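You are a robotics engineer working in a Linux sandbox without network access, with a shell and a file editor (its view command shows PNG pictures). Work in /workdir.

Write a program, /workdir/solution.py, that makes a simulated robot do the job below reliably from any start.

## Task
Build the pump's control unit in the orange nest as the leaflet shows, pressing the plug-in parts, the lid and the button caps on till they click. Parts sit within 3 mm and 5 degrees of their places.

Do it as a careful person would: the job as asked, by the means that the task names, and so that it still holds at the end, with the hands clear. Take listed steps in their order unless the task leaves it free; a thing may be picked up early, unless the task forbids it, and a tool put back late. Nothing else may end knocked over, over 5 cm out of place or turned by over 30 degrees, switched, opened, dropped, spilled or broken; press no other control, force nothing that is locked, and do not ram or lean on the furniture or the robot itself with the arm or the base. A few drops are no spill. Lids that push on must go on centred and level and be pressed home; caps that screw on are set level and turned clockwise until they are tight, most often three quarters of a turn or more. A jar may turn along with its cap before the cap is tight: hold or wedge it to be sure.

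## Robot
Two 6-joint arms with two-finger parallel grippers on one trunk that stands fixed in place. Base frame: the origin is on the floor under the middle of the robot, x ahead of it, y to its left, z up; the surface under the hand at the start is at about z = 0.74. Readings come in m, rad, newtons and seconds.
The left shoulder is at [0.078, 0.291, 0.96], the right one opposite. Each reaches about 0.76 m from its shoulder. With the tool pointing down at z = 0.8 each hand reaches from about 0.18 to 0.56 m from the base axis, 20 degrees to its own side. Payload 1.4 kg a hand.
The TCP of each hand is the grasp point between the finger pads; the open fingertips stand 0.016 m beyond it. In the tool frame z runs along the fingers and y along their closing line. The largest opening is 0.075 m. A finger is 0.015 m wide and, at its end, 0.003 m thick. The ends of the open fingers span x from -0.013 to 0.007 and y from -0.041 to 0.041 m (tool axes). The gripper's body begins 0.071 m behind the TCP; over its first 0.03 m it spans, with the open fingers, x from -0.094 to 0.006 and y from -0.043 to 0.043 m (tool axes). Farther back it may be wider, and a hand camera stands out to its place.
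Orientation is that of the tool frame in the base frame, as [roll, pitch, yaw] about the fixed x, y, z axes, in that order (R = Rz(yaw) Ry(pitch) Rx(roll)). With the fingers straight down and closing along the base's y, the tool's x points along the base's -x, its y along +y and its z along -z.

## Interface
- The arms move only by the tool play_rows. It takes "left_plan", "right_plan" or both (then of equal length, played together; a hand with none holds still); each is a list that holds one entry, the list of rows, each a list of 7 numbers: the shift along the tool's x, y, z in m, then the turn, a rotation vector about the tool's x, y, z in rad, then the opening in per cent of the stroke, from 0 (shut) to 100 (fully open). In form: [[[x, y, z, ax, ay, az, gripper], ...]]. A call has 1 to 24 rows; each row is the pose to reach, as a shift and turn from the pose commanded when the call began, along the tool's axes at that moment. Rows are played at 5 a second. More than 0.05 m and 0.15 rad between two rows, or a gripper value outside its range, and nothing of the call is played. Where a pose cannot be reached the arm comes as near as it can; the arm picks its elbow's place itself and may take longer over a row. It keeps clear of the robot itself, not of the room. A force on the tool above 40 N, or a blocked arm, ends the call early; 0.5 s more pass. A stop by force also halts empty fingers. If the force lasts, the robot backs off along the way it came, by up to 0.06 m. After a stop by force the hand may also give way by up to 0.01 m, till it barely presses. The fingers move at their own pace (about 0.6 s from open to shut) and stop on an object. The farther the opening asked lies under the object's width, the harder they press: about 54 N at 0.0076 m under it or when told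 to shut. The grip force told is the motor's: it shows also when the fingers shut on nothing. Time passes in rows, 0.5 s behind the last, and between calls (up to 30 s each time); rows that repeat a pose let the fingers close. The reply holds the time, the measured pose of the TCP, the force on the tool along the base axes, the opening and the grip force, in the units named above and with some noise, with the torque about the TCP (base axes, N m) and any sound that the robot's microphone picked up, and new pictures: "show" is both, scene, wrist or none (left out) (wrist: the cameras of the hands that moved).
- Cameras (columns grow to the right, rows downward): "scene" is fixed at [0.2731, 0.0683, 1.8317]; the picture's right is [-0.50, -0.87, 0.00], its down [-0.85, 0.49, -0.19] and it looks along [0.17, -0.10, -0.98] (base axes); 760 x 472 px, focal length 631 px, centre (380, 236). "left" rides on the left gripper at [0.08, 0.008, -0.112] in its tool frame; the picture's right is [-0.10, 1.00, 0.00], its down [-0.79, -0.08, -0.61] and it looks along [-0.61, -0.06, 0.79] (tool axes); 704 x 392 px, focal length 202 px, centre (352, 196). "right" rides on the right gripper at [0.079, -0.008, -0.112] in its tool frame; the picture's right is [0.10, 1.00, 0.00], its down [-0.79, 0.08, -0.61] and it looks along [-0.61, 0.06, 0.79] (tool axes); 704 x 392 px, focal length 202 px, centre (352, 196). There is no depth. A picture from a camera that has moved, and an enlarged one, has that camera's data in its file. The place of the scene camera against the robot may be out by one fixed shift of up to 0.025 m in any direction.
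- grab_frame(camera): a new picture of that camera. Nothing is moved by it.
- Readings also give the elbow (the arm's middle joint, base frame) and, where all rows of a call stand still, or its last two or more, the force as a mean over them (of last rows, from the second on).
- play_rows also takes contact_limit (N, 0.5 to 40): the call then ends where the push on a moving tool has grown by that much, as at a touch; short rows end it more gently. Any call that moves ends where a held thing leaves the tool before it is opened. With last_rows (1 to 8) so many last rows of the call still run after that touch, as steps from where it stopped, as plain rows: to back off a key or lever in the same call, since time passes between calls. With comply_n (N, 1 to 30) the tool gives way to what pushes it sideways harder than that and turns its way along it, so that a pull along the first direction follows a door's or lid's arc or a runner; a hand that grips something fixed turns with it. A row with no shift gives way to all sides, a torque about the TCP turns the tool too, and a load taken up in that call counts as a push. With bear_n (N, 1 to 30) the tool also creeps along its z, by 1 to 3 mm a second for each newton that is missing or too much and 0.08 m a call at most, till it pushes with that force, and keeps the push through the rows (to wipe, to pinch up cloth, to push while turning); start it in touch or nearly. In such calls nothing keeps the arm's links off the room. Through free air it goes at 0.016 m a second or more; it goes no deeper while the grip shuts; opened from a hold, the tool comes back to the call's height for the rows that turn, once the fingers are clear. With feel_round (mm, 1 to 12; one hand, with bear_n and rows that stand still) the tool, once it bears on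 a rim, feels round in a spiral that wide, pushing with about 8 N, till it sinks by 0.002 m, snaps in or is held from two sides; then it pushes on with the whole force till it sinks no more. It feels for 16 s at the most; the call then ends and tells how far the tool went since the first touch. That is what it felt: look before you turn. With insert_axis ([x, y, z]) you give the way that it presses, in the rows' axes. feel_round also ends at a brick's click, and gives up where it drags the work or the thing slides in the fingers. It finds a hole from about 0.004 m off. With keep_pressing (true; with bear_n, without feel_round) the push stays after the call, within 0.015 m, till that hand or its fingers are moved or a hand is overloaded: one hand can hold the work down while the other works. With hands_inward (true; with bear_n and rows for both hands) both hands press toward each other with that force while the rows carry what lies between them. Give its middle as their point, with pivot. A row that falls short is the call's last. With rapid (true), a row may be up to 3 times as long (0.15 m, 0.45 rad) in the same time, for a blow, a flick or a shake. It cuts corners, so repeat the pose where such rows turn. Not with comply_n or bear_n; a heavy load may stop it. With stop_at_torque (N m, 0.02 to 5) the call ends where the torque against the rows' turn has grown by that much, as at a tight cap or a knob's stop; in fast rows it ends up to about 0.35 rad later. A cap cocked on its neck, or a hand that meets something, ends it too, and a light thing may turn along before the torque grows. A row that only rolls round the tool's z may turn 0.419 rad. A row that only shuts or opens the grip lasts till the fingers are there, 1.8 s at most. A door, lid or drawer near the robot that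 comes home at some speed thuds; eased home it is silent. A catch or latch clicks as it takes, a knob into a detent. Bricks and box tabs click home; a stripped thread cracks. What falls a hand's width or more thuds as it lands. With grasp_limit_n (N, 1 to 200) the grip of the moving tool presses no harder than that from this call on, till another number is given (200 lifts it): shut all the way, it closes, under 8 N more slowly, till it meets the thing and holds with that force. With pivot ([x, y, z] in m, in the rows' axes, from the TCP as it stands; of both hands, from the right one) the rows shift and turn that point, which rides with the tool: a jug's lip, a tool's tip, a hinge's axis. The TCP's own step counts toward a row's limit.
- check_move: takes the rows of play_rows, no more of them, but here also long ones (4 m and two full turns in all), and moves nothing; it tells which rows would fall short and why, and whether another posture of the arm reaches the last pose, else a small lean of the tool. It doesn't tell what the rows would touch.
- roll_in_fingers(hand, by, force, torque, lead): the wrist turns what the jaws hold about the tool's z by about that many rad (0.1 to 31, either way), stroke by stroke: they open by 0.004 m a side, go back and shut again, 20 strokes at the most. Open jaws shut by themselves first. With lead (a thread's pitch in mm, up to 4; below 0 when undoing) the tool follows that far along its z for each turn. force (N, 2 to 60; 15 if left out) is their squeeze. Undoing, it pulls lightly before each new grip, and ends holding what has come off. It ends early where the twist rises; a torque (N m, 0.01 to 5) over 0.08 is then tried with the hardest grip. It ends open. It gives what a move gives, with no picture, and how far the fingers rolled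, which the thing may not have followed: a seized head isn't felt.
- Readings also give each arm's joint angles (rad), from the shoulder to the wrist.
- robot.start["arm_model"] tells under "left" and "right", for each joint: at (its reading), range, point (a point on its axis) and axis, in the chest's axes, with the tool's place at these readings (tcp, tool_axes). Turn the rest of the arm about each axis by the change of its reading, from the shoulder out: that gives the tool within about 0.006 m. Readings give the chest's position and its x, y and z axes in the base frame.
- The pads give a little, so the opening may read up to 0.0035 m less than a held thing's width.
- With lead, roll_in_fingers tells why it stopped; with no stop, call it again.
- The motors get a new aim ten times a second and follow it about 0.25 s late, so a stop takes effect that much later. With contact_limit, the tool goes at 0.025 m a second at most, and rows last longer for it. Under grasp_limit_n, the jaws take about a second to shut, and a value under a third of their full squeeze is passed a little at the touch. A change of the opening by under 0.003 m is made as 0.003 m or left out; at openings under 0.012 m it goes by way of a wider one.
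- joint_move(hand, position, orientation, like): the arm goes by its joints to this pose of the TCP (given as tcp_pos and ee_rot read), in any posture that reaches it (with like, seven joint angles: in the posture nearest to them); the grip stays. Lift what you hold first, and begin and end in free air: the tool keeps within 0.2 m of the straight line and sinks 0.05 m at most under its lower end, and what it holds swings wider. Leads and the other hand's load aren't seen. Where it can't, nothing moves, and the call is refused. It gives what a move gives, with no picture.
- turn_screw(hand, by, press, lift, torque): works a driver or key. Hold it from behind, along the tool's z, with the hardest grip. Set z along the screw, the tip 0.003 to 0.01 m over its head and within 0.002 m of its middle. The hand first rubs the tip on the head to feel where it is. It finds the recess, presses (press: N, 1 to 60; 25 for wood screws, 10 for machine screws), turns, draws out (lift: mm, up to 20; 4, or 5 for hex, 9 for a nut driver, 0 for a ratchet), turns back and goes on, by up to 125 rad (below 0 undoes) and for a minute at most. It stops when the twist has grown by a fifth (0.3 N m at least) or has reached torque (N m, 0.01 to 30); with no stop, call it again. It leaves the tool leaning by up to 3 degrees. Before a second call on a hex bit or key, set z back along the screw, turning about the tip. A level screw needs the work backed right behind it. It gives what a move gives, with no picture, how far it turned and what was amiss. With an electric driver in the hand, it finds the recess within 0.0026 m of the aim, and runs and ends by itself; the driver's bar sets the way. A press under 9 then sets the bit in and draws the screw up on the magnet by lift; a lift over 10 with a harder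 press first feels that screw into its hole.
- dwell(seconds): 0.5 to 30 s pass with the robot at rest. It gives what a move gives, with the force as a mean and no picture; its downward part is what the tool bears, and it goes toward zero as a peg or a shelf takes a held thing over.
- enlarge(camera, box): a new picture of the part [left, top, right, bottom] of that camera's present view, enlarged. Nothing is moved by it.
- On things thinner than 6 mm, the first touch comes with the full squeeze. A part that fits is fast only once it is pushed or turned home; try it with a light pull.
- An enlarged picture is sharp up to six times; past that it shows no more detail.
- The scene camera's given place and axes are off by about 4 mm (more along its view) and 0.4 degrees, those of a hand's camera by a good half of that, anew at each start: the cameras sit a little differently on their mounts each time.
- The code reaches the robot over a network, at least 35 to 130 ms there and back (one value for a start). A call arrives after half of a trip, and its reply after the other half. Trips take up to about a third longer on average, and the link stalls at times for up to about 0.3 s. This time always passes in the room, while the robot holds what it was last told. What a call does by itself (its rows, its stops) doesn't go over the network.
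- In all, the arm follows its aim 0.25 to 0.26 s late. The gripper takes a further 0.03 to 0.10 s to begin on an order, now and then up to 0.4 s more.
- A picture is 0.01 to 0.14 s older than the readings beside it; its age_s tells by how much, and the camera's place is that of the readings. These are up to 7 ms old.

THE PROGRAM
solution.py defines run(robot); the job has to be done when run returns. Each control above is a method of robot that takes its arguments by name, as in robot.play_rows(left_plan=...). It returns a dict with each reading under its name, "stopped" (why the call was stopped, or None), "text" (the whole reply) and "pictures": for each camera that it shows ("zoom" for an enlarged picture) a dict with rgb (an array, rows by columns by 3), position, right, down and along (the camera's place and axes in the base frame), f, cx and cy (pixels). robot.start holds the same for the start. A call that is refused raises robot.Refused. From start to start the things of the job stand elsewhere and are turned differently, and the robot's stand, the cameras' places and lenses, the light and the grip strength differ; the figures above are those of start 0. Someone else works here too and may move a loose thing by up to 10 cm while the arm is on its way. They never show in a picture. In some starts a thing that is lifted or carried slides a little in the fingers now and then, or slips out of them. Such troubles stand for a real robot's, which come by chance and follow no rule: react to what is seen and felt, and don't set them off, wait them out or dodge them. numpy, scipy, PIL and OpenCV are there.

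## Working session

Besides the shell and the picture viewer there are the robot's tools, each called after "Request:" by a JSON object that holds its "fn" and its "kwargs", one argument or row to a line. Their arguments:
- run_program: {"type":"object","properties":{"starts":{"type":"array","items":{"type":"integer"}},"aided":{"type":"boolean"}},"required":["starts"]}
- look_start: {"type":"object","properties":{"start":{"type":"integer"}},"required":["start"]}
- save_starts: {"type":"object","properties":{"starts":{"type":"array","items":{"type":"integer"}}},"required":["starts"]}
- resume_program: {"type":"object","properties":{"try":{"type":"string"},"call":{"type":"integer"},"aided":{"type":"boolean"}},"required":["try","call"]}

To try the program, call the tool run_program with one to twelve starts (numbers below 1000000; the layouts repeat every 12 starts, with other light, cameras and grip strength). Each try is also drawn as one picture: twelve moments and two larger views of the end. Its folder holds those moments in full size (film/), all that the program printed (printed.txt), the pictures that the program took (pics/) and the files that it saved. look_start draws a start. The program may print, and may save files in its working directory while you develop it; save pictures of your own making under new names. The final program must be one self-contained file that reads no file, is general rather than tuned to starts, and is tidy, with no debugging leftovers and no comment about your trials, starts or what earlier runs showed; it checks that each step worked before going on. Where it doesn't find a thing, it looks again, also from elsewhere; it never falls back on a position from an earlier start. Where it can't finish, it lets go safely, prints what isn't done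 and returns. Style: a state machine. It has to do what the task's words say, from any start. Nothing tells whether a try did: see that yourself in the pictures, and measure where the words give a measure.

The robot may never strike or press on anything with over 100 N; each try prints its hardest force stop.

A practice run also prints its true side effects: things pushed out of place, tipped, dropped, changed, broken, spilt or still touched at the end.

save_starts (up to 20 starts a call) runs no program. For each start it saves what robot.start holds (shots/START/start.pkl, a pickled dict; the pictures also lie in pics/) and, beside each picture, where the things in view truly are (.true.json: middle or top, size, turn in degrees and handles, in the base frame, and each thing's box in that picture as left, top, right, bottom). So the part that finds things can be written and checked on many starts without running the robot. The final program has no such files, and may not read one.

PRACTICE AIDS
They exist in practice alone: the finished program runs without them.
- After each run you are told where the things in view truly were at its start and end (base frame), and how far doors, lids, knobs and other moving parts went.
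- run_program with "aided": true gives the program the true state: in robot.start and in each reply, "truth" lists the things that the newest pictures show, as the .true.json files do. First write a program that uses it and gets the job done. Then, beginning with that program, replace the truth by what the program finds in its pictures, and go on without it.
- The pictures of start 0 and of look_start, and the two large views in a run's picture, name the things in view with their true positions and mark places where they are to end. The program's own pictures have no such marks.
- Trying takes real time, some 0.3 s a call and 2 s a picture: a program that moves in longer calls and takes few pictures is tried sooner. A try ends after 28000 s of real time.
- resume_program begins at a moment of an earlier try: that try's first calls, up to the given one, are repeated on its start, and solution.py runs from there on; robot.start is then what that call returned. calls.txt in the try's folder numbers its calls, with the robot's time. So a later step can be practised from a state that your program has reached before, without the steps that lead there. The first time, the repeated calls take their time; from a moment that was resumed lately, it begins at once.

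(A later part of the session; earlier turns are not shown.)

```bash
cd /workdir && sed -n 420,780p src/7_job.py
```

```text
            self.step = plan_pinch(part.kind, part.pose, self.arms, self.relief((part.kind.solids, part.pose)))
            if self.step:
                part.vetted = self.part is part
                return self.pick if self.part is part else self.fetch
        return self.choose

    def pick(self):
        part, step, arm = self.part, self.step, self.step.arm
        self.use(arm)
        arm.opening = WIDEST
        arm.travel(arm.joints(step.source @ step.grip), self.level())
        picture = self.find_again()
        if picture is None:
            return self.lost
        self.top_known(picture)
        part.pose = part.kind.nearest_alike(part.pose, step.source)
        change, goal = to_twist(inv(step.source) @ part.pose), part.pose @ step.grip
        moved = max(np.linalg.norm(change[:3]) / (6 * MM), np.linalg.norm(change[3:]) / (8 * DEG))
        if moved > 2.5 or moved > 1 and np.isinf(self.effort_at(goal[None], WIDER_TO_PICK)[0]):
            part.vetted = False
            return self.choose
        arm.opening = min(step.width + WIDER_TO_PICK, WIDEST)
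        arm.go_straight(arm.joints(shifted(goal, 0.02 * UP)), 0.6)
        closing = unit(goal[:3, 1] * (1, 1, 0))
        axes = np.c_[np.cross(closing, UP), closing, UP]
        arm.settle(shifted(goal, 0.02 * UP), PAD, (3, 2.5, 5, 2, 2, 2.5), axes, 3)
        arm.go_straight(arm.joints(goal), 0.2)
        arm.settle(goal, PAD, (1.8, 2.5, 1.3, 2, 2, 2.5), axes, 6)
        before = arm.tool()
        arm.grip(0)
        if not self.holding() or step.target is not None and not -4.5 * MM < arm.width - step.width < 2 * MM:
            arm.grip(step.width + WIDER_TO_PICK)
            arm.lift(self.level())
            return self.lost
        off = to_twist(inv(before) @ part.pose @ step.grip)
        self.in_hand = from_twist(off * (1, 0, 1, 0, 1, 0)) @ inv(step.grip)
        arm.load, self.pinched, self.aims = apply(self.in_hand, part.kind.corners), step.grip[:3, 1], list(AIMS)
        arm.go_straight(arm.raised(arm.q, 0.02), 0.25)
        return self.carry

    def effort_at(self, tools, wider, inserting=False):
        """How awkward these poses are for the working arm with the grip that it has chosen."""
        return effort(self.arm, tools, np.full(len(tools), self.step.width), wider, self.relief(), True, inserting)

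    def holding(self):
        return self.arm.width > np.clip(self.step.width - 4.5 * MM, MM, 8 * MM)

    def held(self):
        return self.arm.tool() @ self.in_hand

    def see_held(self, picture, others, doubt=(2.5, 0.7, 2.5, 1, 3, 1)):
        """Measures how the part sits in the fingers, in which it may have slid or swung."""
        kind, arm = self.part.kind, self.arm
        if not self.holding():
            raise Interrupted('the fingers are empty')
        others = [arm.fingers()] + others
        axes, pad, expected = arm.tool()[:3, :3], apply(arm.tool(), PAD), self.held()
        # A small part stays flat on the pads; a large one may hang a little askew.
        give = np.ones(6) if kind.large else np.array([1, 1, 1, 0.3, 1, 0.3])
        if not kind.large:
            expected = turned(expected, np.cross(expected[:3, :3] @ self.pinched, axes[:, 1]), pad)
        T, share = fit_part(kind, expected, picture, others, doubt * give, 3 * MM, axes)
        if share < SURE + 0.15:
            swung = [turned(expected, axes[:, 1] * angle * DEG, pad) for angle in range(-30, 31, 6)]
            sight = unit(apply(T, kind.middle) - picture.eye)
            guesses = search(alone(kind), swung, picture, others, 0.012)[:3]
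            if share < SURE:
                guesses += [shifted(T, deeper * MM * sight) for deeper in (-7, 7, -14, 14)]
                guesses += [shifted(expected, -lower * MM * UP) for lower in (5, 10)]
            setting = picture, others, (6, 1, 6, 1.5, 10, 1.5) * give, (6 if kind.large else 3) * MM, axes
            fits = [fit_part(kind, guess, *setting) for guess in guesses]
            T, share = best_of([(T, share)] + [new for new in fits if new[1] > max(1.25 * share, share + 0.1, 0.35)])
        if share > (0.25 if np.linalg.norm((T - self.held())[:3] @ np.r_[kind.middle, 1]) < 3 * MM else 0.38):
            self.in_hand = inv(arm.tool()) @ T
            arm.load = apply(self.in_hand, kind.corners)

    def carry(self):
        """Takes the part to above where it is to go, and checks how it sits in the fingers."""
        part, step, arm = self.part, self.step, self.arm
        part.count('carries', 40)
        if step.target is None:
            return self.put_aside
        arm.travel(arm.joints(step.target @ inv(self.in_hand)), self.level())
        self.see_held(arm.zoom(apply(self.held(), part.kind.corners), 0.012), self.built() + self.loose())
        targets = [step.target] if step.final else [step.target, self.eased()]
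        wider = WIDER_TO_RELEASE if step.final else WIDER_TO_PICK
        costs = self.effort_at(targets @ inv(self.in_hand), wider, step.final)
        if np.isinf(costs.min()):
            return self.replan
        step.target, step.grip = targets[np.isfinite(costs).argmax()], inv(self.in_hand)
        self.station, self.correction = self.nest, np.zeros(3)
        return self.align if step.final else self.set_down

    def eased(self):
        """The part's place on the bench, a little askew for how it has swung in the fingers. It will right itself."""
        step, kind = self.step, self.part.kind
        swing = to_twist(step.target @ step.grip @ self.in_hand @ inv(step.target))[3:]
        T = turned(step.target, unit(swing) * min(np.linalg.norm(swing), 8 * DEG), apply(step.target, kind.middle))
        return shifted(T, (BENCH + MM - apply(T, kind.corners)[:, 2].min()) * UP)

    def replan(self):
        """The part doesn't sit in the fingers as planned: finds a way on from the grip as it is."""
        part, step, relief = self.part, self.step, self.relief()
        step.grip = inv(self.in_hand)
        if part.count('changes of plan', 12) % 3:
            self.step = plan_step(part.kind, step.source, self.seat(self.nest), self.arms, relief, step)
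            if self.step:
                return self.carry
        self.step = step
        return self.put_aside

    def put_aside(self):
        """Sets the held part down on a free spot, the way up that it had when it was picked."""
        step, arm, kind = self.step, self.arm, self.part.kind
        spot = self.relief().free_spots(kind.radius, [(0.46, 0.4 * arm.side)])[0]
        q = arm.joints(step.source @ inv(self.in_hand))
        tool = turned(arm.tool(q), UP * (arm.joints(pose(DOWN, spot + 0.03 * UP))[0] - q[0]), shoulder(arm.side))
        tool = shifted(tool, (spot - apply(tool @ self.in_hand, kind.middle)) * (1, 1, 0))
        tool = shifted(tool, UP * (BENCH - apply(tool, np.r_[arm.load, hull(step.width)])[:, 2].min()))
        step.target = tool @ self.in_hand
        arm.travel(arm.joints(tool), self.level())
        self.set_down()
        self.part.leads, self.part.pose = [np.r_[apply(self.part.pose, kind.middle)[:2], BENCH]], None
        return self.look

    def set_down(self):
        part, step, arm = self.part, self.step, self.arm
        goal = step.target @ inv(self.in_hand)
        foot = apply(inv(goal), np.r_[apply(step.target, part.kind.middle)[:2], BENCH])
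        hover = arm.swung(goal, foot, 5 * MM)
        arm.go_straight(arm.joints(hover), 0.4)
        arm.settle(hover, foot, (6, 6, 2.5, 0.9, 0.9, 3))
        arm.lower(foot, 10 * MM)
        self.let_go(foot, WIDER_TO_PICK)
        part.pose = rested(part.kind, part.pose, 0.03)
        return self.choose

    def let_go(self, foot, wider):
        arm = self.arm
        arm.press(foot, 0.5, 0.3)
        self.part.pose = self.held()
        arm.load, self.in_hand = np.zeros((0, 3)), None
        arm.grip(self.step.width + wider)
        arm.go_straight(arm.raised(arm.q, 0.025), 0.25)
        arm.lift(self.level())

    def recover(self):
        """After a stop, or with nothing in the fingers: backs off and takes up the work from where things are."""
        self.stops += 1
        if self.stops > 25:
            raise GiveUp('too many moves were stopped')
        arm, part = self.arm, self.part
        if self.in_hand is not None:
            arm.grip(0)
            if self.holding():
                arm.lift(self.level())
                return self.carry
            part.pose, part.clicked, self.in_hand, arm.load = self.held(), False, None, np.zeros((0, 3))
        if arm:
            arm.grip(arm.width + WIDER_TO_RELEASE)
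            arm.lift(self.level())
        if part is None:
            return self.calibrate
        return self.look if part.pose is None else self.check if self.on_seat() else self.lost

    # -------- states: building in

    def on_seat(self):
        due = next(part for part in self.parts.values() if part.place is None)
        return self.part is due and np.linalg.norm((due.pose - self.seat(self.nest))[:3, 3]) < 0.015

    def see_station(self, picture, held):
        """Measures the nest and the part's base, as they show from the present posture; False if they don't."""
        base = self.parts.get(self.part.base)
        carriers = [part for part in dict.fromkeys((self.parts['case'], base)) if part and part.place is not None]
        group = alone(NEST) + [(part.kind.solids, part.place) for part in carriers]
        others = [self.arm.fingers(), *held]
        others += [(part.kind.solids, self.station @ part.place) for part in self.parts.values()
                   if part.place is not None and part not in carriers]
        T, share = fit(group, self.station, picture, others, (3, 3, 2, 0.4, 0.4, 0.7), 3 * MM)
        for dz in (0, -5 * MM, 5 * MM):
            for guess in search(group, [shifted(self.nest, dz * UP)], picture, others, 0.012) if share < 0.55 else ():
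                other = fit(group, guess, picture, others, (5, 5, 3, 0.7, 0.7, 1), 3 * MM)
                T, share = other if other[1] > share + 0.03 else (T, share)
        if share < 0.3:
            return False
        self.station = T
        if base:
            others += [(solids, T @ place) for solids, place in group[:-1]]
            doubt = (0.7, 0.7, 0.1, 0.05, 0.05, 0.5)
            seen, share = fit(alone(base.kind), T @ base.place, picture, others, doubt, 1.5 * MM)
            if share > 0.35:
                base.place = base.place @ from_twist(to_twist(inv(T @ base.place) @ seen) * (1, 1, 0, 0, 0, 1))
        return True

    def measure_fit(self):
        """Measures the held part and its seat in one picture; returns the pose that the part is to end in."""
        kind, arm = self.part.kind, self.arm
        points = np.r_[apply(self.held(), kind.corners), apply(self.seat(self.station), kind.corners)]
        picture = arm.zoom(points, 0.025)
        if not self.see_station(picture, [(kind.solids, self.held())]):
            self.see_station(arm.zoom(apply(self.nest, NEST.corners), 0.01), [(kind.solids, self.held())])
        self.see_held(picture, self.built(self.station), (1, 0.5, 1, 0.7, 1.5, 0.7))
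        return kind.nearest_alike(self.seat(self.station), self.step.target)

    def align(self):
        """Brings the part to where a turn of the shoulder will lower it into its seat."""
        part, kind, arm = self.part, self.part.kind, self.arm
        part.count('attempts', 4 * len(AIMS))
        if not self.aims:
            return self.put_aside
        along, aside = self.aims.pop(0) * kind.play * MM
        near, lever = 0.52 * kind.play, max(kind.radius, 0.032)
        tolerance = (near, near, 3, 1.3, 1.3, 10 if kind.round else near * MM / (lever * DEG))
        for shot in range(7):
            self.step.target = self.measure_fit()
            slid = to_twist(self.in_hand @ self.step.grip)
            if np.linalg.norm(slid[3:]) > 6 * DEG or np.linalg.norm(slid[:3]) > 5 * MM:
                return self.carry
            foot = self.in_hand[:3, 3]
            skid = arm.skid(foot)
            aim = self.correction + along * skid + aside * np.cross(UP, skid)
            mouth = shifted(self.step.target, aim + (kind.entry - MM) * UP)
            height = (self.held() - mouth)[2, 3]
            off = to_twist(inv(mouth) @ arm.swung(arm.tool(), foot, -height) @ self.in_hand)
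            print(f'   off {np.round(off[:3] / MM, 2)} {np.round(off[3:] / DEG, 2)} gap {height / MM - 1:.1f}')  # DEV
            miss = max(np.hypot(*off[:2]), abs(off[5]) * lever * (not kind.round)) / (kind.play * MM)
            if shot and miss < 0.45 + 0.12 * shot and np.hypot(*off[3:5]) < (2 + 0.2 * shot) * DEG:
                return self.insert
            goal = mouth @ inv(self.in_hand)
            hover = arm.swung(goal, foot, 6 * MM)
            if arm.bend(arm.joints(hover)) < 0.4 * BEND_TO_INSERT:
                return self.replan
            if shot == 0 or miss > 3.5 or height > 0.014:
                arm.come_down(shifted(hover, self.station[:3, 0] * kind.detour), foot)
            path = unit(apply(hover, foot) - apply(goal, foot))
            across = unit(np.cross(path, (1, 0, 0)))
            arm.settle(hover, foot, tolerance, np.c_[across, np.cross(path, across), path], 10)
        return self.align

    def insert(self):
        """Lowers the part and bears on it; unless it clicks, looks whether it has gone in or stands on the rim."""
        part, kind, arm = self.part, self.part.kind, self.arm
        arm.heard, foot = '', self.in_hand[:3, 3]
        arm.lower(foot, (self.held() - self.step.target)[2, 3] - kind.entry + 12 * MM)
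        report(self, 'lowered', self.step.target)  # DEV
        for forces in ((7, 13, 19), (23, 28)) if kind.clicks else ((5,), (10,)):
            self.bear_down(foot, forces)
            report(self, 'borne', self.step.target)  # DEV
            if 'snap' in arm.heard:
                return self.release
            arm.press(foot, 2, 0.3)
            off = to_twist(inv(self.measure_fit()) @ self.held())
            print(f'   seen {np.round(off[:3] / MM, 2)} {np.round(off[3:] / DEG, 2)}')  # DEV
            if np.hypot(*off[:2]) > (kind.play + 1.3) * MM or off[2] > kind.entry - 2 * MM:
                break
            if off[2] < 2.5 * MM and (not kind.clicks or max(forces) > 25):
                return self.release
        sight = apply(self.held(), kind.middle) - (arm.tool() @ arm.mount)[:3, 3]
        misjudged, on_rim = off[2] - kind.entry, (kind.play + 1.3) * MM < np.hypot(*off[:2]) < 9 * MM
        if abs(misjudged) < (10 if on_rim else 5) * MM:
            self.correction = (misjudged - np.clip(misjudged, -1.5 * MM, 1.5 * MM)) * sight / min(sight[2], -0.1)
        arm.go_straight(arm.raised(arm.q, 0.012), 0.2)
        return self.align

    def bear_down(self, point, forces):
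        """Presses harder and harder till the part clicks."""
        for force in forces:
            if 'snap' not in self.arm.heard:
                with contextlib.suppress(Interrupted):
                    self.arm.press(point, force)
                print('   pressed', force, 'snap' in self.arm.heard)  # DEV

    def release(self):
        self.let_go(self.in_hand[:3, 3], WIDER_TO_RELEASE)
        self.part.clicked = 'snap' in self.arm.heard
        return self.check

    def check(self):
        """Looks whether the part is home; if not it is pushed again, or taken up again."""
        part, kind, arm = self.part, self.part.kind, self.arm
        part.count('checks', 10)
        arm.grip(WIDEST)
        picture = arm.zoom(apply(part.pose, kind.corners), 0.03)
        self.see_station(picture, [(kind.solids, part.pose)])
        seat = kind.nearest_alike(self.seat(self.station), part.pose)
        others = [arm.fingers()] + self.built(self.station)
        doubt = np.r_[0.3 * kind.play, 0.3 * kind.play, 2, 1, 1, 1]
        T, share = best_of(fit(alone(kind), shifted(seat, dz * UP), picture, others, doubt, 2 * MM)
                           for dz in np.linspace(0, kind.entry, 4))
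        off = to_twist(inv(seat) @ T)
        print(f'{part.name}: check', np.round(off[:3] / MM, 2), np.round(off[3:] / DEG, 2), round(share, 2), part.clicked)  # DEV
        seen = share > 0.33 and np.hypot(*off[:2]) < 2.5 * MM and np.linalg.norm(off[3:]) < 4 * DEG
        pushed = not kind.clicks or part.clicked or part.tries.get('pushes', 0) >= 2
        if (seen and off[2] < (3.5 if part.clicked else 2) * MM and pushed) or (part.clicked and not seen):
            part.place = inv(self.station) @ seat @ from_twist(off * (1, 1, 0, 0, 0, 1) * (seen and kind.large))
            print(f'the {part.name} is in place' + part.clicked * ' and has clicked')
            return self.choose
        part.pose = T
        if not seen:
            return self.lost
        self.top_known(picture)
        part.pose = self.nest @ inv(self.station) @ part.pose
        return self.push_home if kind.clicks and off[2] < kind.entry and part.pose[2, 2] > 0 else self.plan

    def push_home(self):
        """Presses on the part's top with the shut fingertips."""
        part, kind = self.part, self.part.kind
        part.count('pushes', 4)
        crown = apply(inv(self.seat(self.nest)) @ part.pose, (0, 0, kind.crown))
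        push = plan_push(apply(self.seat(self.nest), crown), self.arms, self.relief())
        if push is None:
            raise GiveUp(f'no way to press on the {part.name}')
        arm, tip, tool = push
        self.use(arm)
        arm.opening = 0
        arm.travel(arm.joints(tool), self.level() + 0.01)
        for _ in range(2):
            self.see_station(arm.zoom(apply(part.pose, kind.corners), 0.04), [(kind.solids, part.pose)])
            hover = arm.swung(shifted(tool, apply(self.seat(self.station), crown) - apply(tool, tip)), tip, 6 * MM)
            arm.go_straight(arm.joints(hover), 0.3)
            arm.settle(hover, tip, (1, 1, 2, 2, 2, 5))
        arm.heard = ''
        arm.lower(tip, 12 * MM)
        self.bear_down(tip, (12, 20, 27, 33))
        arm.press(tip, 0.5, 0.3)
        part.clicked |= 'snap' in arm.heard
        arm.go_straight(arm.raised(arm.q, 0.02), 0.25)
        arm.lift(self.level())
        return self.check

    def finish(self):
        self.park(self.arm)
        print('the control unit is built')

    def give_up(self, reason):
        """Lets go safely and tells what is left."""
        with contextlib.suppress(Interrupted, self.robot.Refused):
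            if self.in_hand is not None and self.holding():
                self.put_aside()
        with contextlib.suppress(Interrupted, self.robot.Refused):
            if self.arm:
                self.park(self.arm)
        print(f'not done ({reason}):', ', '.join(name for name, part in self.parts.items() if part.place is None))


def run(robot):
    job = Job(robot)
    try:
        job.run(job.prepare)
    except Exception as reason:
        job.give_up(reason)
```

```bash
cd /workdir && cat src/5_arm.py
```

```text
# ---------------------------------------------------------------- the arm's geometry
# Joint angles: azimuth, shoulder, elbow, wrist pitch, wrist roll, spin.

SIDE = {'left': 1, 'right': -1}
DOWN = np.diag([-1.0, 1, -1])
LOWEST = np.array([-2.5, -1.5, 0.42, -1.536, -1.536, -2.059])
HIGHEST = np.array([2.5, 2.059, 3.0, 1.536, 1.536, 2.059])
AXES = [2, 1, 1, 1, 0, 2]
STIFFNESS = np.array([80, 80, 80, 11, 11, 11])
STICTION = np.array([0.24, 0.65, 0.45, 0.33, 0.32, 0.38]) * DEG
SCATTER = np.array([0.09, 0.15, 0.3, 0.19, 0.1, 0.1]) * DEG
SHAKEN = np.array([1, 0, 0, 1, 1, 1])
SAG = np.array([0, 0.1, 0.03, 0.3, 0, 0]) * DEG
HANG = np.array([0, 0, 0, 0.07, 0.135, 0]) * DEG
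BACKLASH = np.array([0.16, 0, 0, 0, 0, 0]) * DEG
WEIGHTS = ((0, (0, 0, 0)), (11.8, (0, 0, 0.132)), (9.8, (0.12, 0, 0.05)), (4.4, (0, 0, -0.05)), (3.4, (0, 0, -0.03)),
           (6.9, (0, 0, -0.07)))
UPPER_ARM, FOREARM, WRIST, HAND = 0.264, (0.245, 0.06), 0.074, np.array([0.044, 0, 0.1663])
STRAIGHT = math.atan2(FOREARM[1], FOREARM[0])
CAMERA = np.array([0.0795, 0, -0.1127])
WIDEST = 0.075


def shoulder(side):
    return np.array([0.06, 0.3 * side, 0.96])


def stand(points):
    """The height over the bench of the robot's own stand, with a margin."""
    return 0.132 * (points[..., 0] < 0.172) * (np.abs(points[..., 1]) < 0.42)


def links(side, q):
    """The frames of the six joints and of the tool."""
    steps = (pose(rot('z', q[0]), shoulder(side)),
             pose(rot('y', q[1]), (0.02, 0, 0)),
             pose(rot('y', q[2] - math.pi / 2), (0, 0, UPPER_ARM)),
             pose(rot('y', q[3] - math.pi / 2), (FOREARM[0], 0, FOREARM[1])),
             pose(rot('x', q[4]), (0, 0, -WRIST)),
             pose(rot('z', q[5])),
             pose(DOWN, DOWN @ HAND))
    return list(itertools.accumulate(steps, np.matmul))


def jacobian(frames, point):
    axes = np.array([T[:3, k] for T, k in zip(frames, AXES)])
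    return np.c_[np.cross(axes, point - np.array([T[:3, 3] for T in frames[:6]])), axes].T


def flexure(side, q):
    """How far the joints give under the arm's weight, and how they turn for a shift of the tool."""
    frames = links(side, q)
    centres = np.array([apply(T, centre) for T, (_, centre) in zip(frames, WEIGHTS)])
    weights = np.array([weight for weight, _ in WEIGHTS])
    moments = np.array([weights[k:] @ (centres[k:] - frames[k][:3, 3]) for k in range(6)])
    J = jacobian(frames, frames[6][:3, 3])
    torque = (np.cross(UP, moments) * J[3:].T).sum(1)
    return SAG * torque + HANG * np.tanh(torque / 0.05), np.linalg.solve(J.T @ J + 1e-6 * np.eye(6), J[:3].T)


def joints_for(side, T):
    """The joint angles for tool poses; the elbow is straight where they are out of reach."""
    x, z = -T[..., :3, 0], T[..., :3, 2]
    wrist = T[..., :3, 3] - T[..., :3, :3] @ HAND - shoulder(side)
    azimuth = np.arctan2(wrist[..., 1], wrist[..., 0])
    out = np.stack([np.cos(azimuth), np.sin(azimuth), 0 * azimuth], -1)
    pitch = np.arctan2(-(z * out).sum(-1), -z[..., 2])
    roll = np.arcsin(np.clip((z * np.cross(UP, out)).sum(-1), -1, 1))
    ahead = np.cos(pitch)[..., None] * out - np.sin(pitch)[..., None] * UP
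    spin = np.arctan2((x * np.cross(ahead, z)).sum(-1), (x * ahead).sum(-1))
    r = (wrist * out).sum(-1) - 0.02 + WRIST * np.sin(pitch)
    h = wrist[..., 2] + WRIST * np.cos(pitch)
    lower = math.hypot(*FOREARM)
    bend = np.arccos(np.clip((r * r + h * h - UPPER_ARM ** 2 - lower ** 2) / (2 * UPPER_ARM * lower), -1, 1))
    lean = np.arctan2(r, h) - np.arctan2(lower * np.sin(bend), UPPER_ARM + lower * np.cos(bend))
    elbow = bend + STRAIGHT
    return np.stack([azimuth, lean, elbow, pitch + math.pi - lean - elbow, roll, spin], -1)


def gripper_solids(width):
    solids = [Block('hidden', (-94, 8), (-width / MM / 2 - 28, width / MM / 2 + 28), (-72, -49)),
              Block('hidden', (-94, 8), (-58, 58), (-101, -72))]
    sections = ((-50, -68, 3, 24), (-11.4, -30, 1.1, 7.8), (15.7, -7, 0.58, 2.95))
    for s in (-1, 1):
        for (z0, back0, in0, out0), (z1, back1, in1, out1) in zip(sections, sections[1:]):
            y = sorted(s * (width / MM / 2 + d) for d in (in0, out0))
            solids.append(Block('finger', (back0, 5.5), y, (z0, z1),
                                flare=(back0 - back1, 0, *(in0 - in1, out1 - out0)[::s])))
    return solids


def hull_points():
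    """Points on the shut gripper: x, y, z, the side that they move to as it opens, and the room that they need."""
    def line(a, b, step):
        return np.linspace(a, b, int(np.linalg.norm(np.subtract(a, b)) / step) + 2)

    def box(x, y, z):
        return np.array(np.meshgrid(x, line(*y, 12), z)).reshape(3, -1).T

    finger = [line((-10, y, 15.7), (5.5, y, 15.7), 4) for y in (0.3, 3)]
    for sections in (((5.5, 3, 15.7), (5.5, 7.8, -11), (5.5, 25, -52), (5.5, 25, -71)),
                     ((-10, 3, 15.7), (-32, 7.8, -11), (-72, 25, -52), (-94, 25, -71)),
                     ((5.5, 0.3, 15.7), (5.5, 1, -25)), ((-10, 0.3, 15.7), (-45, 1, -25))):
        finger += [line(a, b, 5 if a[2] > 0 else 9)[1:] for a, b in zip(sections, sections[1:])]
    finger = np.concatenate(finger)
    body = np.concatenate([box(x, (-50, 50), (-71, -101)) for x in (-94, 6)]
                          + [box(x, (-23, 23), z) for x, z in ((89, -105), (101, -122), (70, -120))])
    points = np.concatenate([finger, finger * [1, -1, 1], body])
    sides = np.repeat([1, -1, 0], [len(finger), len(finger), len(body)])
    margins = 1.5 + 4 * ramp(np.hypot(points[:, 0], points[:, 2] - 15.7), 12, 110)
    return points * MM, sides, margins * MM


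HULL, HULL_SIDES, HULL_MARGINS = hull_points()


def hull(opening):
    return HULL + np.outer(HULL_SIDES, (0, opening / 2, 0))


def camera_mount(side):
    return pose(rot('z', (90 + 5.6 * side) * DEG) @ rot('x', -37.75 * DEG), CAMERA + (0, 0.0078 * side, 0))


def camera_pose(shot):
    R = np.array([shot['right'], shot['down'], shot['along']]).T
    return pose(Rotation.from_matrix(R).as_matrix(), shot['position'])


# ---------------------------------------------------------------- moving an arm

class Interrupted(Exception):
    """The robot ended a move early."""


def row_length(twist):
    """The size of a step, in rows of a comfortable length."""
    return np.maximum(np.linalg.norm(twist[..., :3], axis=-1) / 0.04, np.linalg.norm(twist[..., 3:], axis=-1) / 0.125)


class Arm:
    """One arm with its camera. Joint angles are as the motors read them; poses are true ones."""

    def __init__(self, robot, hand):
        self.robot, self.hand, self.side = robot, hand, SIDE[hand]
        self.offsets, self.shift, self.slack = np.zeros(6), np.zeros(3), np.zeros(6)
        self.mount = self.seen_mount = camera_mount(self.side)
        self.gain = np.ones(3, np.float32)
        self.opening, self.load, self.heard = WIDEST, np.zeros((0, 3)), ''
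        self.read(robot.start)
        self.aim = self.q

    def read(self, reply):
        """Takes the joint angles from their own readings and from the tool's, which is finer."""
        T = pose(Rotation.from_euler('xyz', reply[self.hand + '_ee_rot']).as_matrix(), reply[self.hand + '_tcp_pos'])
        a, s = reply[self.hand + '_joint angles'], self.side
        q = np.array([-s * a[0], a[1], a[3], a[4], s * (a[5] - math.pi / 2), s * a[6]])
        frames, weight = links(s, q), np.repeat([7, 1], 3)
        J = jacobian(frames, T[:3, 3]) * weight[:, None]
        error = gap(frames[6], T, np.zeros(3)) * weight
        self.q = q + np.linalg.solve(J.T @ J + np.eye(6), J.T @ error)
        self.width = reply[self.hand + '_gripper_width']

    def frames(self, q, flexed=None):
        droop, per_shift = flexed or flexure(self.side, q)
        return links(self.side, q + self.offsets + droop + per_shift @ self.shift)

    def tool(self, q=None):
        return self.frames(self.q + self.slack if q is None else q)[6]

    def rough_joints(self, T):
        return joints_for(self.side, shifted(T, -self.shift)) - self.offsets

    def joints(self, T):
        """The readings for a pose, or for the nearest one that the elbow reaches."""
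        wanted = self.rough_joints(T)
        q = self.drawn_in(wanted)
        for _ in range(4):
            step = wanted - self.rough_joints(self.tool(q))
            q = self.drawn_in(q + step * 0.1 / max(np.abs(step).max(), 0.1))
        return q

    def bend(self, q):
        """How far the elbow may still straighten. The readings' error grows without bounds as it does."""
        return q[..., 2] - max(LOWEST[2], STRAIGHT + math.sqrt(9.4 * np.hypot(*self.shift[:2])))

    def drawn_in(self, q):
        return q + max(-0.03 - self.bend(q), 0) * np.array([0, -0.5, 1, -0.5, 0, 0])

    def room(self, q):
        """How far the nearest joint is from its end."""
        return np.minimum(np.minimum(q - LOWEST, HIGHEST - q).min(-1), self.bend(q))

    def strain(self, q, least=0.08):
        """0 for an easy posture, more near the joints' ends, infinite at them."""
        cost = (ramp(np.minimum(q - LOWEST, HIGHEST - q), 0.4, 0.08) ** 2).sum(-1)
        cost = cost + 7 * ramp(self.bend(q), 0.56, 0.08) ** 2
        return np.where(self.room(q) > least, cost, np.inf)

    def rates(self, point):
        """How a point of the tool moves and turns with each joint's reading."""
        T = self.tool(self.q)
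        return np.array([gap(T, self.tool(self.q + 1e-3 * step), point) for step in np.eye(6)]).T / 1e-3

    def fingers(self):
        return gripper_solids(self.width), self.tool()

    # -------- pictures

    def develop(self, shot):
        self.q = joints_for(self.side, camera_pose(shot) @ inv(camera_mount(self.side)))
        return Picture(shot['rgb'] * self.gain, self.tool() @ self.mount, shot['f'], shot['cx'], shot['cy'])

    def frame(self):
        return self.develop(self.robot.grab_frame(camera=self.hand)['pictures'][self.hand])

    def zoom(self, points, margin):
        """An enlarged picture round these points."""
        shot = self.robot.start['pictures'][self.hand]
        whole = Picture(shot['rgb'], self.tool() @ self.mount, shot['f'], shot['cx'], shot['cy'])
        uv, pad = whole.project(points), margin / whole.grain(points)[:, None]
        low, high = (uv - pad).min(0), (uv + pad).max(0)
        size = whole.size * np.clip(((high - low) / whole.size).max(), 1 / 6, 1)
        corner = np.clip((low + high - size) / 2, 0, whole.size - size)
        box = [int(round(v)) for v in (*corner, *(corner + size))]
        return self.develop(self.robot.enlarge(camera=self.hand, box=box)['pictures']['zoom'])

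    # -------- plain moves

    def jump(self, q):
        """Goes to a posture by the robot's own joint move, which also tells us what it is commanded to."""
        T, s = links(self.side, q)[6], self.side
        like = [-s * q[0], q[1], 0, q[2], q[3], math.pi / 2 + s * q[4], s * q[5]]
        self.read(self.robot.joint_move(hand=self.hand, position=T[:3, 3].tolist(), like=[float(v) for v in like],
                                        orientation=Rotation.from_matrix(T[:3, :3]).as_euler('xyz').tolist()))
        self.aim = q

    def play(self, path):
        """Commands these postures, a row each, or more where a step is too long for one."""
        ahead = list(np.clip(path, LOWEST - (0, 0, 0.05, 0, 0, 0), HIGHEST))
        while ahead:
            start, rows = inv(links(self.side, self.aim)[6]), [np.zeros(6)]
            while ahead and len(rows) <= 24 and np.linalg.norm(rows[-1][3:]) < 2:
                row = to_twist(start @ links(self.side, ahead[0])[6])
                if row_length(row - rows[-1]) > 1.18:
                    ahead.insert(0, (self.aim + ahead[0]) / 2)
                else:
                    rows.append(row)
                    self.aim = ahead.pop(0)
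            plan = [[*row.tolist(), float(100 * self.opening / WIDEST)] for row in rows[1:]]
            reply = self.robot.play_rows(**{self.hand + '_plan': [plan]})
            self.heard += reply['text']
            self.read(reply)
            self.slack = -BACKLASH * np.tanh((self.aim - self.q) / 0.002)
            if reply['stopped']:
                self.aim = self.q
                raise Interrupted(reply['stopped'])

    def glide(self, waypoints, pace=1.0):
        """Follows straight lines in joint space, with a gentle start and end."""
        path = [self.aim, *np.clip(waypoints, LOWEST - (0, 0, 0.05, 0, 0, 0), HIGHEST)]
        path = np.concatenate([path[:1]] + [np.linspace(a, b, 7)[1:] for a, b in zip(path, path[1:])])
        tools = [links(self.side, q)[6] for q in path]
        steps = np.array([to_twist(inv(a) @ b) for a, b in zip(tools, tools[1:])])
        along = np.r_[0, np.cumsum(row_length(steps) + 1e-6)]
        count = math.ceil(along[-1] / pace) + 2
        k = np.arange(count)
        speed = np.minimum(np.minimum(k + 1, count - k) / 3, 1)
        marks = np.cumsum(speed) / speed.sum() * along[-1]
        self.play(np.array([np.interp(np.r_[marks, along[-1]], along, joint) for joint in path.T]).T)

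    def grip(self, opening):
        self.opening = min(opening, WIDEST)
        self.play([self.aim] * 4)

    def raised(self, q, by):
        """The posture that much higher, leaning outward if the arm needs it."""
        T = shifted(self.tool(q), by * UP)
        lean = 2 * DEG * np.array([math.sin(q[0]), -math.cos(q[0]), 0])
        for k in range(30):
            higher = self.joints(turned(T, k * lean, T[:3, 3]))
            if self.room(higher) > np.clip(self.room(q) - 0.01, -0.02, 0.04):
                return higher
        return q - np.array([0, 2.5, 0, 0, 0, 0]) * by

    def above(self, q, level):
        """The posture raised till the gripper and its load are above a level."""
        points = np.concatenate([hull(self.opening), self.load])
        for _ in range(3):
            placed = apply(self.tool(q), points)
            short = (np.maximum(level, BENCH + stand(placed - (0.02, 0, 0))) - placed[:, 2]).max()
            if short > MM:
                q = self.raised(q, short)
        return q

    def go(self, q, pace=1.0, via=()):
        """Glides to a posture, commanding as much more as friction will hold back."""
        before = via[-1] if len(via) else self.q
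        self.glide([*via, q + STICTION * np.clip((q - before) / (0.5 * DEG), -1, 1)], pace)

    def go_straight(self, q, pace=0.4):
        a, b = self.tool(), self.tool(q)
        way = to_twist(inv(a) @ b)
        via = [self.joints(a @ from_twist(way * part)) for part in (0.25, 0.5, 0.75)]
        self.go(q, pace, [step for step in via if self.room(step) > -0.05])

    def lift(self, level):
        higher = self.above(self.q, level)
        if self.tool(higher)[2, 3] > self.tool()[2, 3] + 6 * MM:
            self.go_straight(higher)

    def travel(self, q, level):
        """Goes to above a posture, keeping above a level on the way."""
        self.lift(level)
        path = [self.above(step, level) for step in np.linspace(self.q, self.above(q, level), 7)[1:]]
        self.go(path[-1], 1.0, path[:-1])
        self.aim = self.q + np.clip(self.aim - self.q, -1.5 * STICTION, 1.5 * STICTION)

    # -------- fine moves

    def settle(self, goal, point, tolerance, axes=np.eye(3), tries=12):
        """Brings a point of the tool to its place at the goal in spite of the joints' stick and slip.

        tolerance is three shifts in mm along `axes` and three turns in degrees. Every joint that
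        moves lands a little at random, so each try moves only those that are worth it. The light
        joints get there with a fading shake, which leaves them in the middle of their friction.
        It ends early where the tool touches something."""
        scale = np.block([[axes.T, np.zeros((3, 3))], [np.zeros((3, 3)), np.eye(3)]])
        scale /= (np.array(tolerance) * np.repeat([MM, DEG], 3))[:, None]
        choices = np.array(list(itertools.product((0, 1), repeat=6)))[1:]
        extra, self.slack = np.zeros(6), np.zeros(6)
        for attempt in range(tries):
            error = scale @ gap(self.tool(), goal, point)
            if attempt and error @ error < 1:
                return True
            J = scale @ self.rates(point)
            steps = np.linalg.pinv(J * choices[:, None]) @ error * choices
            left = ((error - steps @ J.T) ** 2).sum(1)
            scatter = choices @ ((J * SCATTER) ** 2).sum(0)
            merit = np.where(left < 0.6, left + 0.3 * scatter, 1e3 + left) + 1e6 * (choices[:, 0] + attempt == 0)
            step = steps[merit.argmin()]
            before, way = self.q, np.sign(step)
            push, shake = way * STICTION * (1 - SHAKEN), np.abs(way) * STICTION * SHAKEN
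            aim = self.drawn_in(before + step) + push + way * extra
            self.play([aim + size * shake for size in (3, -3, 2.5, -2, 1.5, -1, 0)])
            if (np.abs(self.aim - self.q) > 4 * STICTION + 0.3 * DEG).any():
                self.play([self.q] * 2)
                break
            stuck = (push != 0) & ((self.q - before) * way < 0.1 * DEG)
            self.aim = self.aim - np.where(step == 0, 0.5, 0.35) * ~stuck * (self.aim - self.q - push)
            extra, self.slack = stuck * (extra + 0.1 * DEG), np.zeros(6)
        return False

    def come_down(self, goal, point):
        """Lines up straight above a goal, and goes down to it."""
        q = self.joints(goal)
        above = self.raised(q, 0.02)
        self.go_straight(above, 0.5)
        self.settle(self.tool(above), point, (1.8, 1.8, 5, 2, 2, 1.5), tries=4)
        self.go_straight(q, 0.3)

    def skid(self, point):
        """The level direction in which the soft joints let a point of the tool slide as it bears on something."""
        J = jacobian(self.frames(self.q), apply(self.tool(), point))[:3]
        return unit(J / STIFFNESS @ J[2] * (1, 1, 0))

    def swung(self, T, point, by):
        """The tool pose reached from T by the shoulder joint alone when a point of the tool has risen by that much."""
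        q = self.joints(T)
        start, step = self.tool(q), np.array([0, 1.0, 0, 0, 0, 0])
        rate = gap(start, self.tool(q + 0.01 * step), point)[2] / 0.01
        return self.tool(q + step * by / rate) @ inv(start) @ T

    def lower(self, point, by):
        """Lowers a point of the tool by the shoulder joint alone, so that the others stay where they are."""
        aim = self.q.copy()
        aim[1] += STICTION[1] - by / self.rates(point)[2, 1]
        self.play(np.linspace(self.aim, aim, 7)[[1, 2, 3, 4, 5, 6, 6]])

    def press(self, point, force, pace=0.15):
        """Pushes straight down at a point of the tool, by commanding what the soft joints will give."""
        J = jacobian(self.frames(self.q), apply(self.tool(), point))
        self.glide([self.q - force * J[2] / STIFFNESS], pace)
```

```bash
cd /workdir && cat src/3_parts.py; cat dev/harness.py; cat build.sh
```

```text
# ---------------------------------------------------------------- the parts (mm)

ROUND = 24
ON_ANY_FACE = (('x', 90), ('y', 90), ('x', 180))
ON_SIDE_OR_TOP = (('y', 90), ('x', 180))


class Kind:
    """A sort of part. Its origin is the middle of its underside.

    turns:  how many turns about z look alike
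    rests:  the turns from upright in which it can also lie
    holds:  pairs of faces to pinch: closing axis, middle, size along x, y, z, and a cost if the hold is weak
    levels: heights over the origin that the fingers may have to stay above
    marks:  patterned patches that tell top from bottom: middle and two half sides
    entry:  how far it goes down from the first touch to its seat
    play:   how far off it may come down and still be led in
    detour: how far aside along x it has the most room on its way down past the heat sink
    crown:  the height of its top's middle, if it is pressed home till it clicks
    """

    def __init__(self, colour, solids, turns=1, rests=(), holds=(), levels=(), marks=(), entry=0.0, play=1.2,
                 detour=0.0, crown=0):
        self.colour, self.solids, self.crown, self.clicks = colour, solids, crown * MM, crown > 0
        self.holds, self.levels, self.detour = holds, np.array(levels) * MM, detour * MM
        self.marks, self.entry, self.play = np.array(marks) * MM, entry * MM, play
        self.corners = corners_of(solids)
        self.lo, self.hi = self.corners.min(0), self.corners.max(0)
        self.middle = np.r_[0, 0, (crown * MM if marks else self.hi[2]) / 2]
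        self.radius = np.linalg.norm(self.corners - self.middle, axis=1).max()
        self.large, self.round = self.radius > 0.05, turns == ROUND
        self.turns = np.array([pose(rot('z', 2 * math.pi * k / turns)) for k in range(turns)])
        self.rests = []
        for axis, angle in (('x', 0), *rests):
            R = rot(axis, angle * DEG)
            self.rests.append(pose(R, np.r_[-(R @ self.middle)[:2], -(self.corners @ R[2]).min()]))

    def placed(self, rest, point, yaw):
        """Its pose when it rests over a point."""
        return pose(rot('z', yaw), point) @ rest

    def nearest_alike(self, T, other):
        """The pose that looks like T and is turned most like the other."""
        turn = inv(T) @ other
        angle, step = math.atan2(turn[1, 0], turn[0, 0]), 2 * math.pi / len(self.turns)
        return T @ pose(rot('z', angle if self.round else step * round(angle / step)))

    def headings(self, rest, step):
        """The yaws that look different in this rest."""
        period = 2 * math.pi / (len(self.turns) if abs(rest[2, 2]) > 0.9 else 1)
        return np.arange(0, period - 1e-6, period if self.round and abs(rest[2, 2]) > 0.9 else step)


def plug(colour, size, marks, more=()):
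    x, y, z = size
    return Kind(colour, [Block(colour, (-x / 2, x / 2), (-y / 2, y / 2), (0, z), bevel=0.58), *more], 2, ON_ANY_FACE,
                [(axis, (0, 0, z / 2), size) for axis in range(3)], (9.5, z - 8), marks, 7, crown=z)


def button_cap(colour):
    return Kind(colour, pin(colour, (0, 0), 7.96, (0, 11.95), (1.2, 1.2)), ROUND, ON_SIDE_OR_TOP,
                [(1, (0, 0, 6), (5, 16, 12)), (2, (0, 0, 6), (12, 12, 12))], (2.5, 4),
                [((0, 0, 0), (0, 4.5, 0), (4.5, 0, 0))], 8, crown=12)


def case_solids():
    solids = [Block('black', (-68, 68), (-52, 52), (0, 3.4)),
              *frame('black', (0, 0), (65, 49), (3.4, 19.3), 3, (1.2, 1.3)),
              *frame('white', (-52, 0), (7.3, 30.3), (3.4, 12.5), 2.2, (1.0, 1.15)),
              *pin('white', (54, 36), 3.55, (8.2, 17.5), (1.5, 1.7)),
              *pin('white', (-33, -36), 2.55, (8.2, 17.5), (1.5, 1.7))]
    posts = (54, 36), (54, -36), (-33, 36), (-33, -36), (10.5, 0)
    return solids + [Drum('black', at, 6.4, (3.4, 8.2)) for at in posts]


def board_solids():
    solids = [Block('green', (-51.5, 51.5), (-45, 45), (0, 1.8)),
              Block('yellow', (-11.6, 10.6), (-18.1, 2.1), (1.8, 25.7), bevel=1),
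              Block('black', (-12.9, 11.9), (-12, -4), (1.8, 27), bevel=0.6),
              *frame('white', (33.5, -27), (10.25,), (1.8, 8.7), 2.75, (0.8, 0.2))]
    for at, inner in (((-24.5, -34), (11.2, 6.7)), ((35.5, 12), (12.2, 6.2)), ((-12.5, 28), (16.2, 6.2))):
        solids += frame('white', at, inner, (1.8, 8.85), 2.2, (0.8, 0.2))
    return solids


def lid_solids():
    solids = [Block('blue', (-68, 68), (-52, 52), (6, 35)),
              Block('blue', (-64.6, 64.6), (-48.6, 48.6), (0, 6)),
              *frame('blue', (-2, 28), (21.9, 12.95), (35, 45.9), 2.1),
              Block('hidden', (-23.9, 19.9), (15.05, 40.95), (35, 44)),
              Block('black', (-61.8, 61.8), (-46.8, 2.8), (35, 35.2)),
              Block('hidden', (26, 50), (52, 71), (9, 33))]
    return solids + [piece for x in (-45, -15, 15, 45) for piece in pin('white', (x, -20), 3.55, (35, 43), (0.9, 1.3))]


def display_solids():
    solids = [Block('black', (-16, 16), (-5.9, 5.9), (0, 23), bevel=0.5),
              Block('white', (-19.9, 19.9), (-10.9, 10.9), (23, 33.7)),
              Block('black', (-19.9, 19.9), (-10.9, 10.9), (33.7, 33.85))]
    segments = [(0, y, 4.1, 0.95) for y in (-7.57, 0, 7.57)]
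    segments += [(x, y, 0.87, 3) for x in (-4.83, 4.83) for y in (-3.75, 3.75)]
    return solids + [Block('white', (digit + x - w, digit + x + w), (y - h, y + h), (33.85, 33.9))
                     for digit in (-8.05, 8.05) for x, y, w, h in segments]


def sink_solids():
    fins = [Block('mirror', (-7, 7), (y - 0.95, y + 0.95), (0, 32)) for y in np.linspace(-29.05, 29.05, 11)]
    return [Block('mirror', (-2, 2), (-30, 30), (0, 32))] + fins


NEST = Kind('orange', [Block('metal', (-97, 97), (-77, 77), (-8.4, 0), bevel=0.5),
                       *frame('orange', (0, 0), (68.6, 52.6), (0, 9.9), 8, (2, 2.1))], 2)
CASE = Kind('black', case_solids(), levels=(11.5, 13), entry=10, play=2.6,
            holds=[(0, (66.5, 0, 12), (3, 30, 14.6)), (0, (-66.5, 0, 12), (3, 30, 14.6)),
                   (1, (8, 50.5, 12), (30, 3, 14.6)), (1, (8, -50.5, 12), (30, 3, 14.6))])
FIN_PITCH = 5.81 * MM
SINK = Kind('mirror', sink_solids(), 2, (('y', 90),), levels=(19, 23), entry=9.1,
            holds=[(0, (0, 0, 16), (14, 30, 32), 1.5), (1, (0, 0, 16), (14, 60, 32))])
BOARD = Kind('green', board_solids(), levels=(11.5, 15), entry=9.3, play=1.9, detour=1,
             holds=[(0, (-0.5, -8, 14), (24.8, 8, 25)), (1, (-0.5, -8, 14), (22, 20.2, 23))])
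CAPACITOR = Kind('navy', [Drum('navy', (0, 0), 9.2, (0, 0.9), flare=0.8), *pin('navy', (0, 0), 10, (0.9, 29.9), (1, 1)),
                          Drum('mirror', (0, 0), 7.9, (29.9, 30))], ROUND, ON_SIDE_OR_TOP,
                 [(1, (0, 0, 15), (5, 20, 28)), (2, (0, 0, 15), (14, 14, 30))], (12, 20),
                 [((0, 0, 30), (4.5, 0, 0), (0, 4.5, 0))], 7, crown=30)
RELAY = plug('orange', (22, 13, 24), [((0, -6.5, 16.5), (8, 0, 0), (0, 0, 4)), ((0, 6.5, 16.5), (0, 0, 4), (8, 0, 0))])
FUSE = plug('brown', (24, 12, 19), [((0, 0, 19), (9, 0, 0), (0, 2.5, 0))],
            [Block('mirror', (-10, 10), (-2.2, 2.2), (19, 20.6), flare=(0, 0, -1.1, -1.1))])
DISPLAY = Kind('black', display_solids(), 2, (('x', 77.5), ('y', 80), ('x', 180)), levels=(16, 22), entry=7, crown=34,
               holds=[(0, (0, 0, 28.4), (40, 22, 10.8)), (1, (0, 0, 28.4), (24, 22, 10.8))])
LID = Kind('blue', lid_solids(), levels=(35.5, 37), entry=6, play=1.6, detour=-2.5, crown=35,
           holds=[(0, (-2, 25, 40.5), (48, 24, 11)), (1, (0, 28, 40.5), (30, 30, 11))])
RED_CAP, YELLOW_CAP, WHITE_CAP = map(button_cap, ('red', 'yellow', 'white'))

# The leaflet's steps: name, kind, what it goes on, and where. x runs to the robot's right, y away from it.
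LEAFLET = (
    ('case', CASE, 'nest', (0, 0, 0)),
    ('heat sink', SINK, 'case', (-52, 0, 3.4)),
    ('board', BOARD, 'case', (10.5, 0, 8.2)),
    ('capacitor', CAPACITOR, 'board', (33.5, -27, 1.8)),
    ('relay', RELAY, 'board', (-24.5, -34, 1.8)),
    ('fuse carrier', FUSE, 'board', (35.5, 12, 1.8)),
    ('display', DISPLAY, 'board', (-12.5, 28, 1.8)),
    ('lid', LID, 'case', (0, 0, 14)),
    ('red cap', RED_CAP, 'lid', (-45, -20, 35.2)),
    ('yellow cap', YELLOW_CAP, 'lid', (-15, -20, 35.2)),
    ('first white cap', WHITE_CAP, 'lid', (15, -20, 35.2)),
    ('second white cap', WHITE_CAP, 'lid', (45, -20, 35.2)),
)


# ================= development harness (not part of the final program)
import pickle, os, time, traceback, sys
np.set_printoptions(precision=2, suppress=True, linewidth=200)
_print = print
_trace = open('trace.txt', 'w', buffering=1)
def print(*a, **k):
    _print(*a, file=_trace)
    if str(a[0]).startswith(('gave up', 'Traceback', 'the control')) or 'Error' in str(a[0]): _print(str(a[0])[-500:], *a[1:])
DEV = dict(n=0, calls=0, state='', truth={}, t0=time.time(), clock=0, log=[])
LIMIT, PART_LIMIT = globals().get('LIMIT', 2600), globals().get('PART_LIMIT', 600)
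def report(job, what, target):
    off = to_twist(inv(target) @ job.held())
    print('  ', what, np.round(off[:3] / MM, 2), np.round(off[3:] / DEG, 2), 'snap' in job.arm.heard)
class Spy:
    def __init__(self, robot):
        self._r = robot; self.start = robot.start; self.Refused = robot.Refused
    def __getattr__(self, name):
        f = getattr(self._r, name)
        def call(**kw):
            DEV['calls'] += 1
            r = f(**kw)
            DEV['clock'] = r.get('clock', DEV['clock'])
            for t in r.get('truth', []) or []:
                DEV['truth'].setdefault(t['name'], []).append((DEV['calls'], t))
            extra = [l for l in r['text'].split('\n') if not l.startswith(('left', 'right', 'chest', 'clock', 'stops so far'))]
            if name in ('play_rows', 'joint_move') and extra: print('      >', DEV['calls'], ' | '.join(extra)[:300])
            DEV['log'].append((DEV['calls'], name, kw, {k: v for k, v in r.items() if k not in ('pictures', 'text')}))
            return r
        return call
_fit = fit
FITS = []
def fit(group, T, picture, others, doubt, reach, axes=np.eye(3)):
    out = _fit(group, T, picture, others, doubt, reach, axes)
    FITS.append((picture, group, T, others, doubt, reach, axes, out, sys._getframe(2 if sys._getframe(1).f_code.co_name == 'fit_part' else 1).f_code.co_name))
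    return out
_develop = Arm.develop
def flush():
    if not FITS: return
    pics = {}
    for f in FITS: pics.setdefault(id(f[0]), []).append(f)
    for fs in pics.values():
        p = fs[0][0]; q = Picture(np.clip(p.rgb, 0, 255).astype('uint8'), p.T, p.f, *p.centre)
        pickle.dump((q, [f[1:] for f in fs]), open(f'fit_{getattr(p, "call", 0):04d}_{DEV["state"]}.pkl', 'wb'))
        best = {}
        for f in fs:
            key = (f[8], f[1][-1][0][0].colour)
            best[key] = max(best.get(key, 0), f[7][1])
        print('      fit', getattr(p, 'call', 0), ' '.join(f'{k[0]}/{k[1]}={v:.2f}' for k, v in best.items()))
    FITS.clear()
def develop(self, shot):
    flush()
    p = _develop(self, shot); p.call = DEV['calls']
    if shot['f'] < 210: pickle.dump((Picture(np.clip(p.rgb, 0, 255).astype('uint8'), p.T, p.f, *p.centre), self.fingers()), open(f'wide_{p.call:04d}.pkl', 'wb'))
    return p
Arm.develop = develop
def dump_state(job, state):
    r = job.robot; job.robot = None
    for a in job.arms: a.robot = None
    class P(pickle.Pickler):
        def persistent_id(self, o):
            if isinstance(o, Kind): return next(k for k, v in globals().items() if v is o and k.isupper())
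    P(open(f'state_{DEV["calls"]:04d}.pkl', 'wb')).dump((job, state.__name__, DEV['calls'], {h: {**r.start['pictures'][h]} for h in SIDE}))
    job.robot = r
    for a in job.arms: a.robot = r
def load_state(path):
    class U(pickle.Unpickler):
        def persistent_load(self, k): return globals()[k]
        def find_class(self, m, n): return globals()[n] if n in globals() and isinstance(globals()[n], type) else super().find_class(m, n)
    return U(open(path, 'rb')).load()
def traced(f):
    @functools.wraps(f)
    def g(job):
        flush(); DEV['state'] = f.__name__
        if f.__name__ != 'choose': dump_state(job, f)
        print(f'[{DEV["calls"]} {DEV["clock"]:.0f}s {time.time() - DEV["t0"]:.0f}r] {f.__name__} {job.part.name if job.part else ""}', flush=True)
        if STOP and f.__name__ == 'plan' and job.part.name == STOP: raise GiveUp('dev stop')
        if DEV['clock'] > LIMIT: raise GiveUp('end')
        if f.__name__ in ('plan', 'align') and DEV['clock'] - DEV.setdefault('t_' + job.part.name, DEV['clock']) > PART_LIMIT: raise GiveUp('dev cap ' + job.part.name)
        out = f(job)
        if f.__name__ in ('plan', 'replan') and job.step and job.step.target is not None:
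            s = job.step; a = s.arm
            def d(T): return f'{(T[:3,3]*1000).round().astype(int)} tilt {math.degrees(math.acos(min(1,-T[2,2])))*np.sign(-T[2,0]):.0f} q {np.degrees(a.joints(T)).round().astype(int)}'
            print(f'      {a.hand} w={s.width*1000:.0f} {d(s.source@s.grip)} -> {"SEAT" if s.final else "bench up=%.1f" % s.target[2,2]} {d(s.target@s.grip)}')
        if f.__name__ == 'calibrate':
            for a in job.arms: print('      ', a.hand, np.degrees(a.offsets), to_twist(a.mount @ inv(camera_mount(a.side))) * 1000)
            e = np.array([to_twist(inv(job.nest) @ a.tool(q) @ a.mount @ s) for a, q, s in job.sightings])
            print('       nest', job.nest[:3, 3] * 1000, round(math.degrees(math.atan2(job.nest[1, 0], job.nest[0, 0])), 1), len(e), 'rms', e[:, :3].std(0) * 1000, np.degrees(e[:, 3:].std(0)))
        return out
    return g
for _n in STATES:
    if hasattr(Job, _n): setattr(Job, _n, traced(getattr(Job, _n)))
_run = run
def run(robot):
    import types
    m = sys.modules.setdefault(Job.__module__, types.ModuleType(Job.__module__)); m.__dict__.update({k: v for k, v in globals().items() if isinstance(v, type)})
    spy = Spy(robot)
    try:
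        if RESUME:
            job, name, DEV['calls'], pics = load_state(RESUME)
            spy.start = {**robot.start, 'pictures': pics}; job.robot = spy
            for a in job.arms: a.robot = spy
            state = getattr(job, name)
        else: job = Job(spy); state = job.prepare
        for _ in range(3):
            try: job.run(state); break
            except GiveUp as e:
                print('gave up:', e)
                if str(e) in ('dev stop', 'end') or job.part is None or job.part.kind.large: break
                job.give_up(e); job.in_hand = None; job.part.place = inv(job.nest) @ job.seat(job.nest); job.stops = 0; state = job.choose
    except Exception:
        print(traceback.format_exc()[-1500:])
    flush()
    pickle.dump((DEV['log'], DEV['truth']), open('log.pkl', 'wb'))
    sys.stdout.flush()
#!/bin/bash
# build.sh [final | STOP_PART [RESUME_STATE]]
cd /workdir
cat src/[1-9]_*.py > core.py
if [ "$1" = final ]; then grep -v '  # DEV$' core.py > solution.py; else
{ cat core.py; echo; echo "STOP='$1'; RESUME='$2'; STATES='prepare calibrate survey choose look look_for_top search_tops lost plan pick carry replan set_down recover align insert fetch put_aside release check push_home finish'.split()"; [ -n "$EXP" ] && cat dev/$EXP.py; cat dev/harness.py; } > solution.py; fi
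python3 -m py_compile solution.py
```

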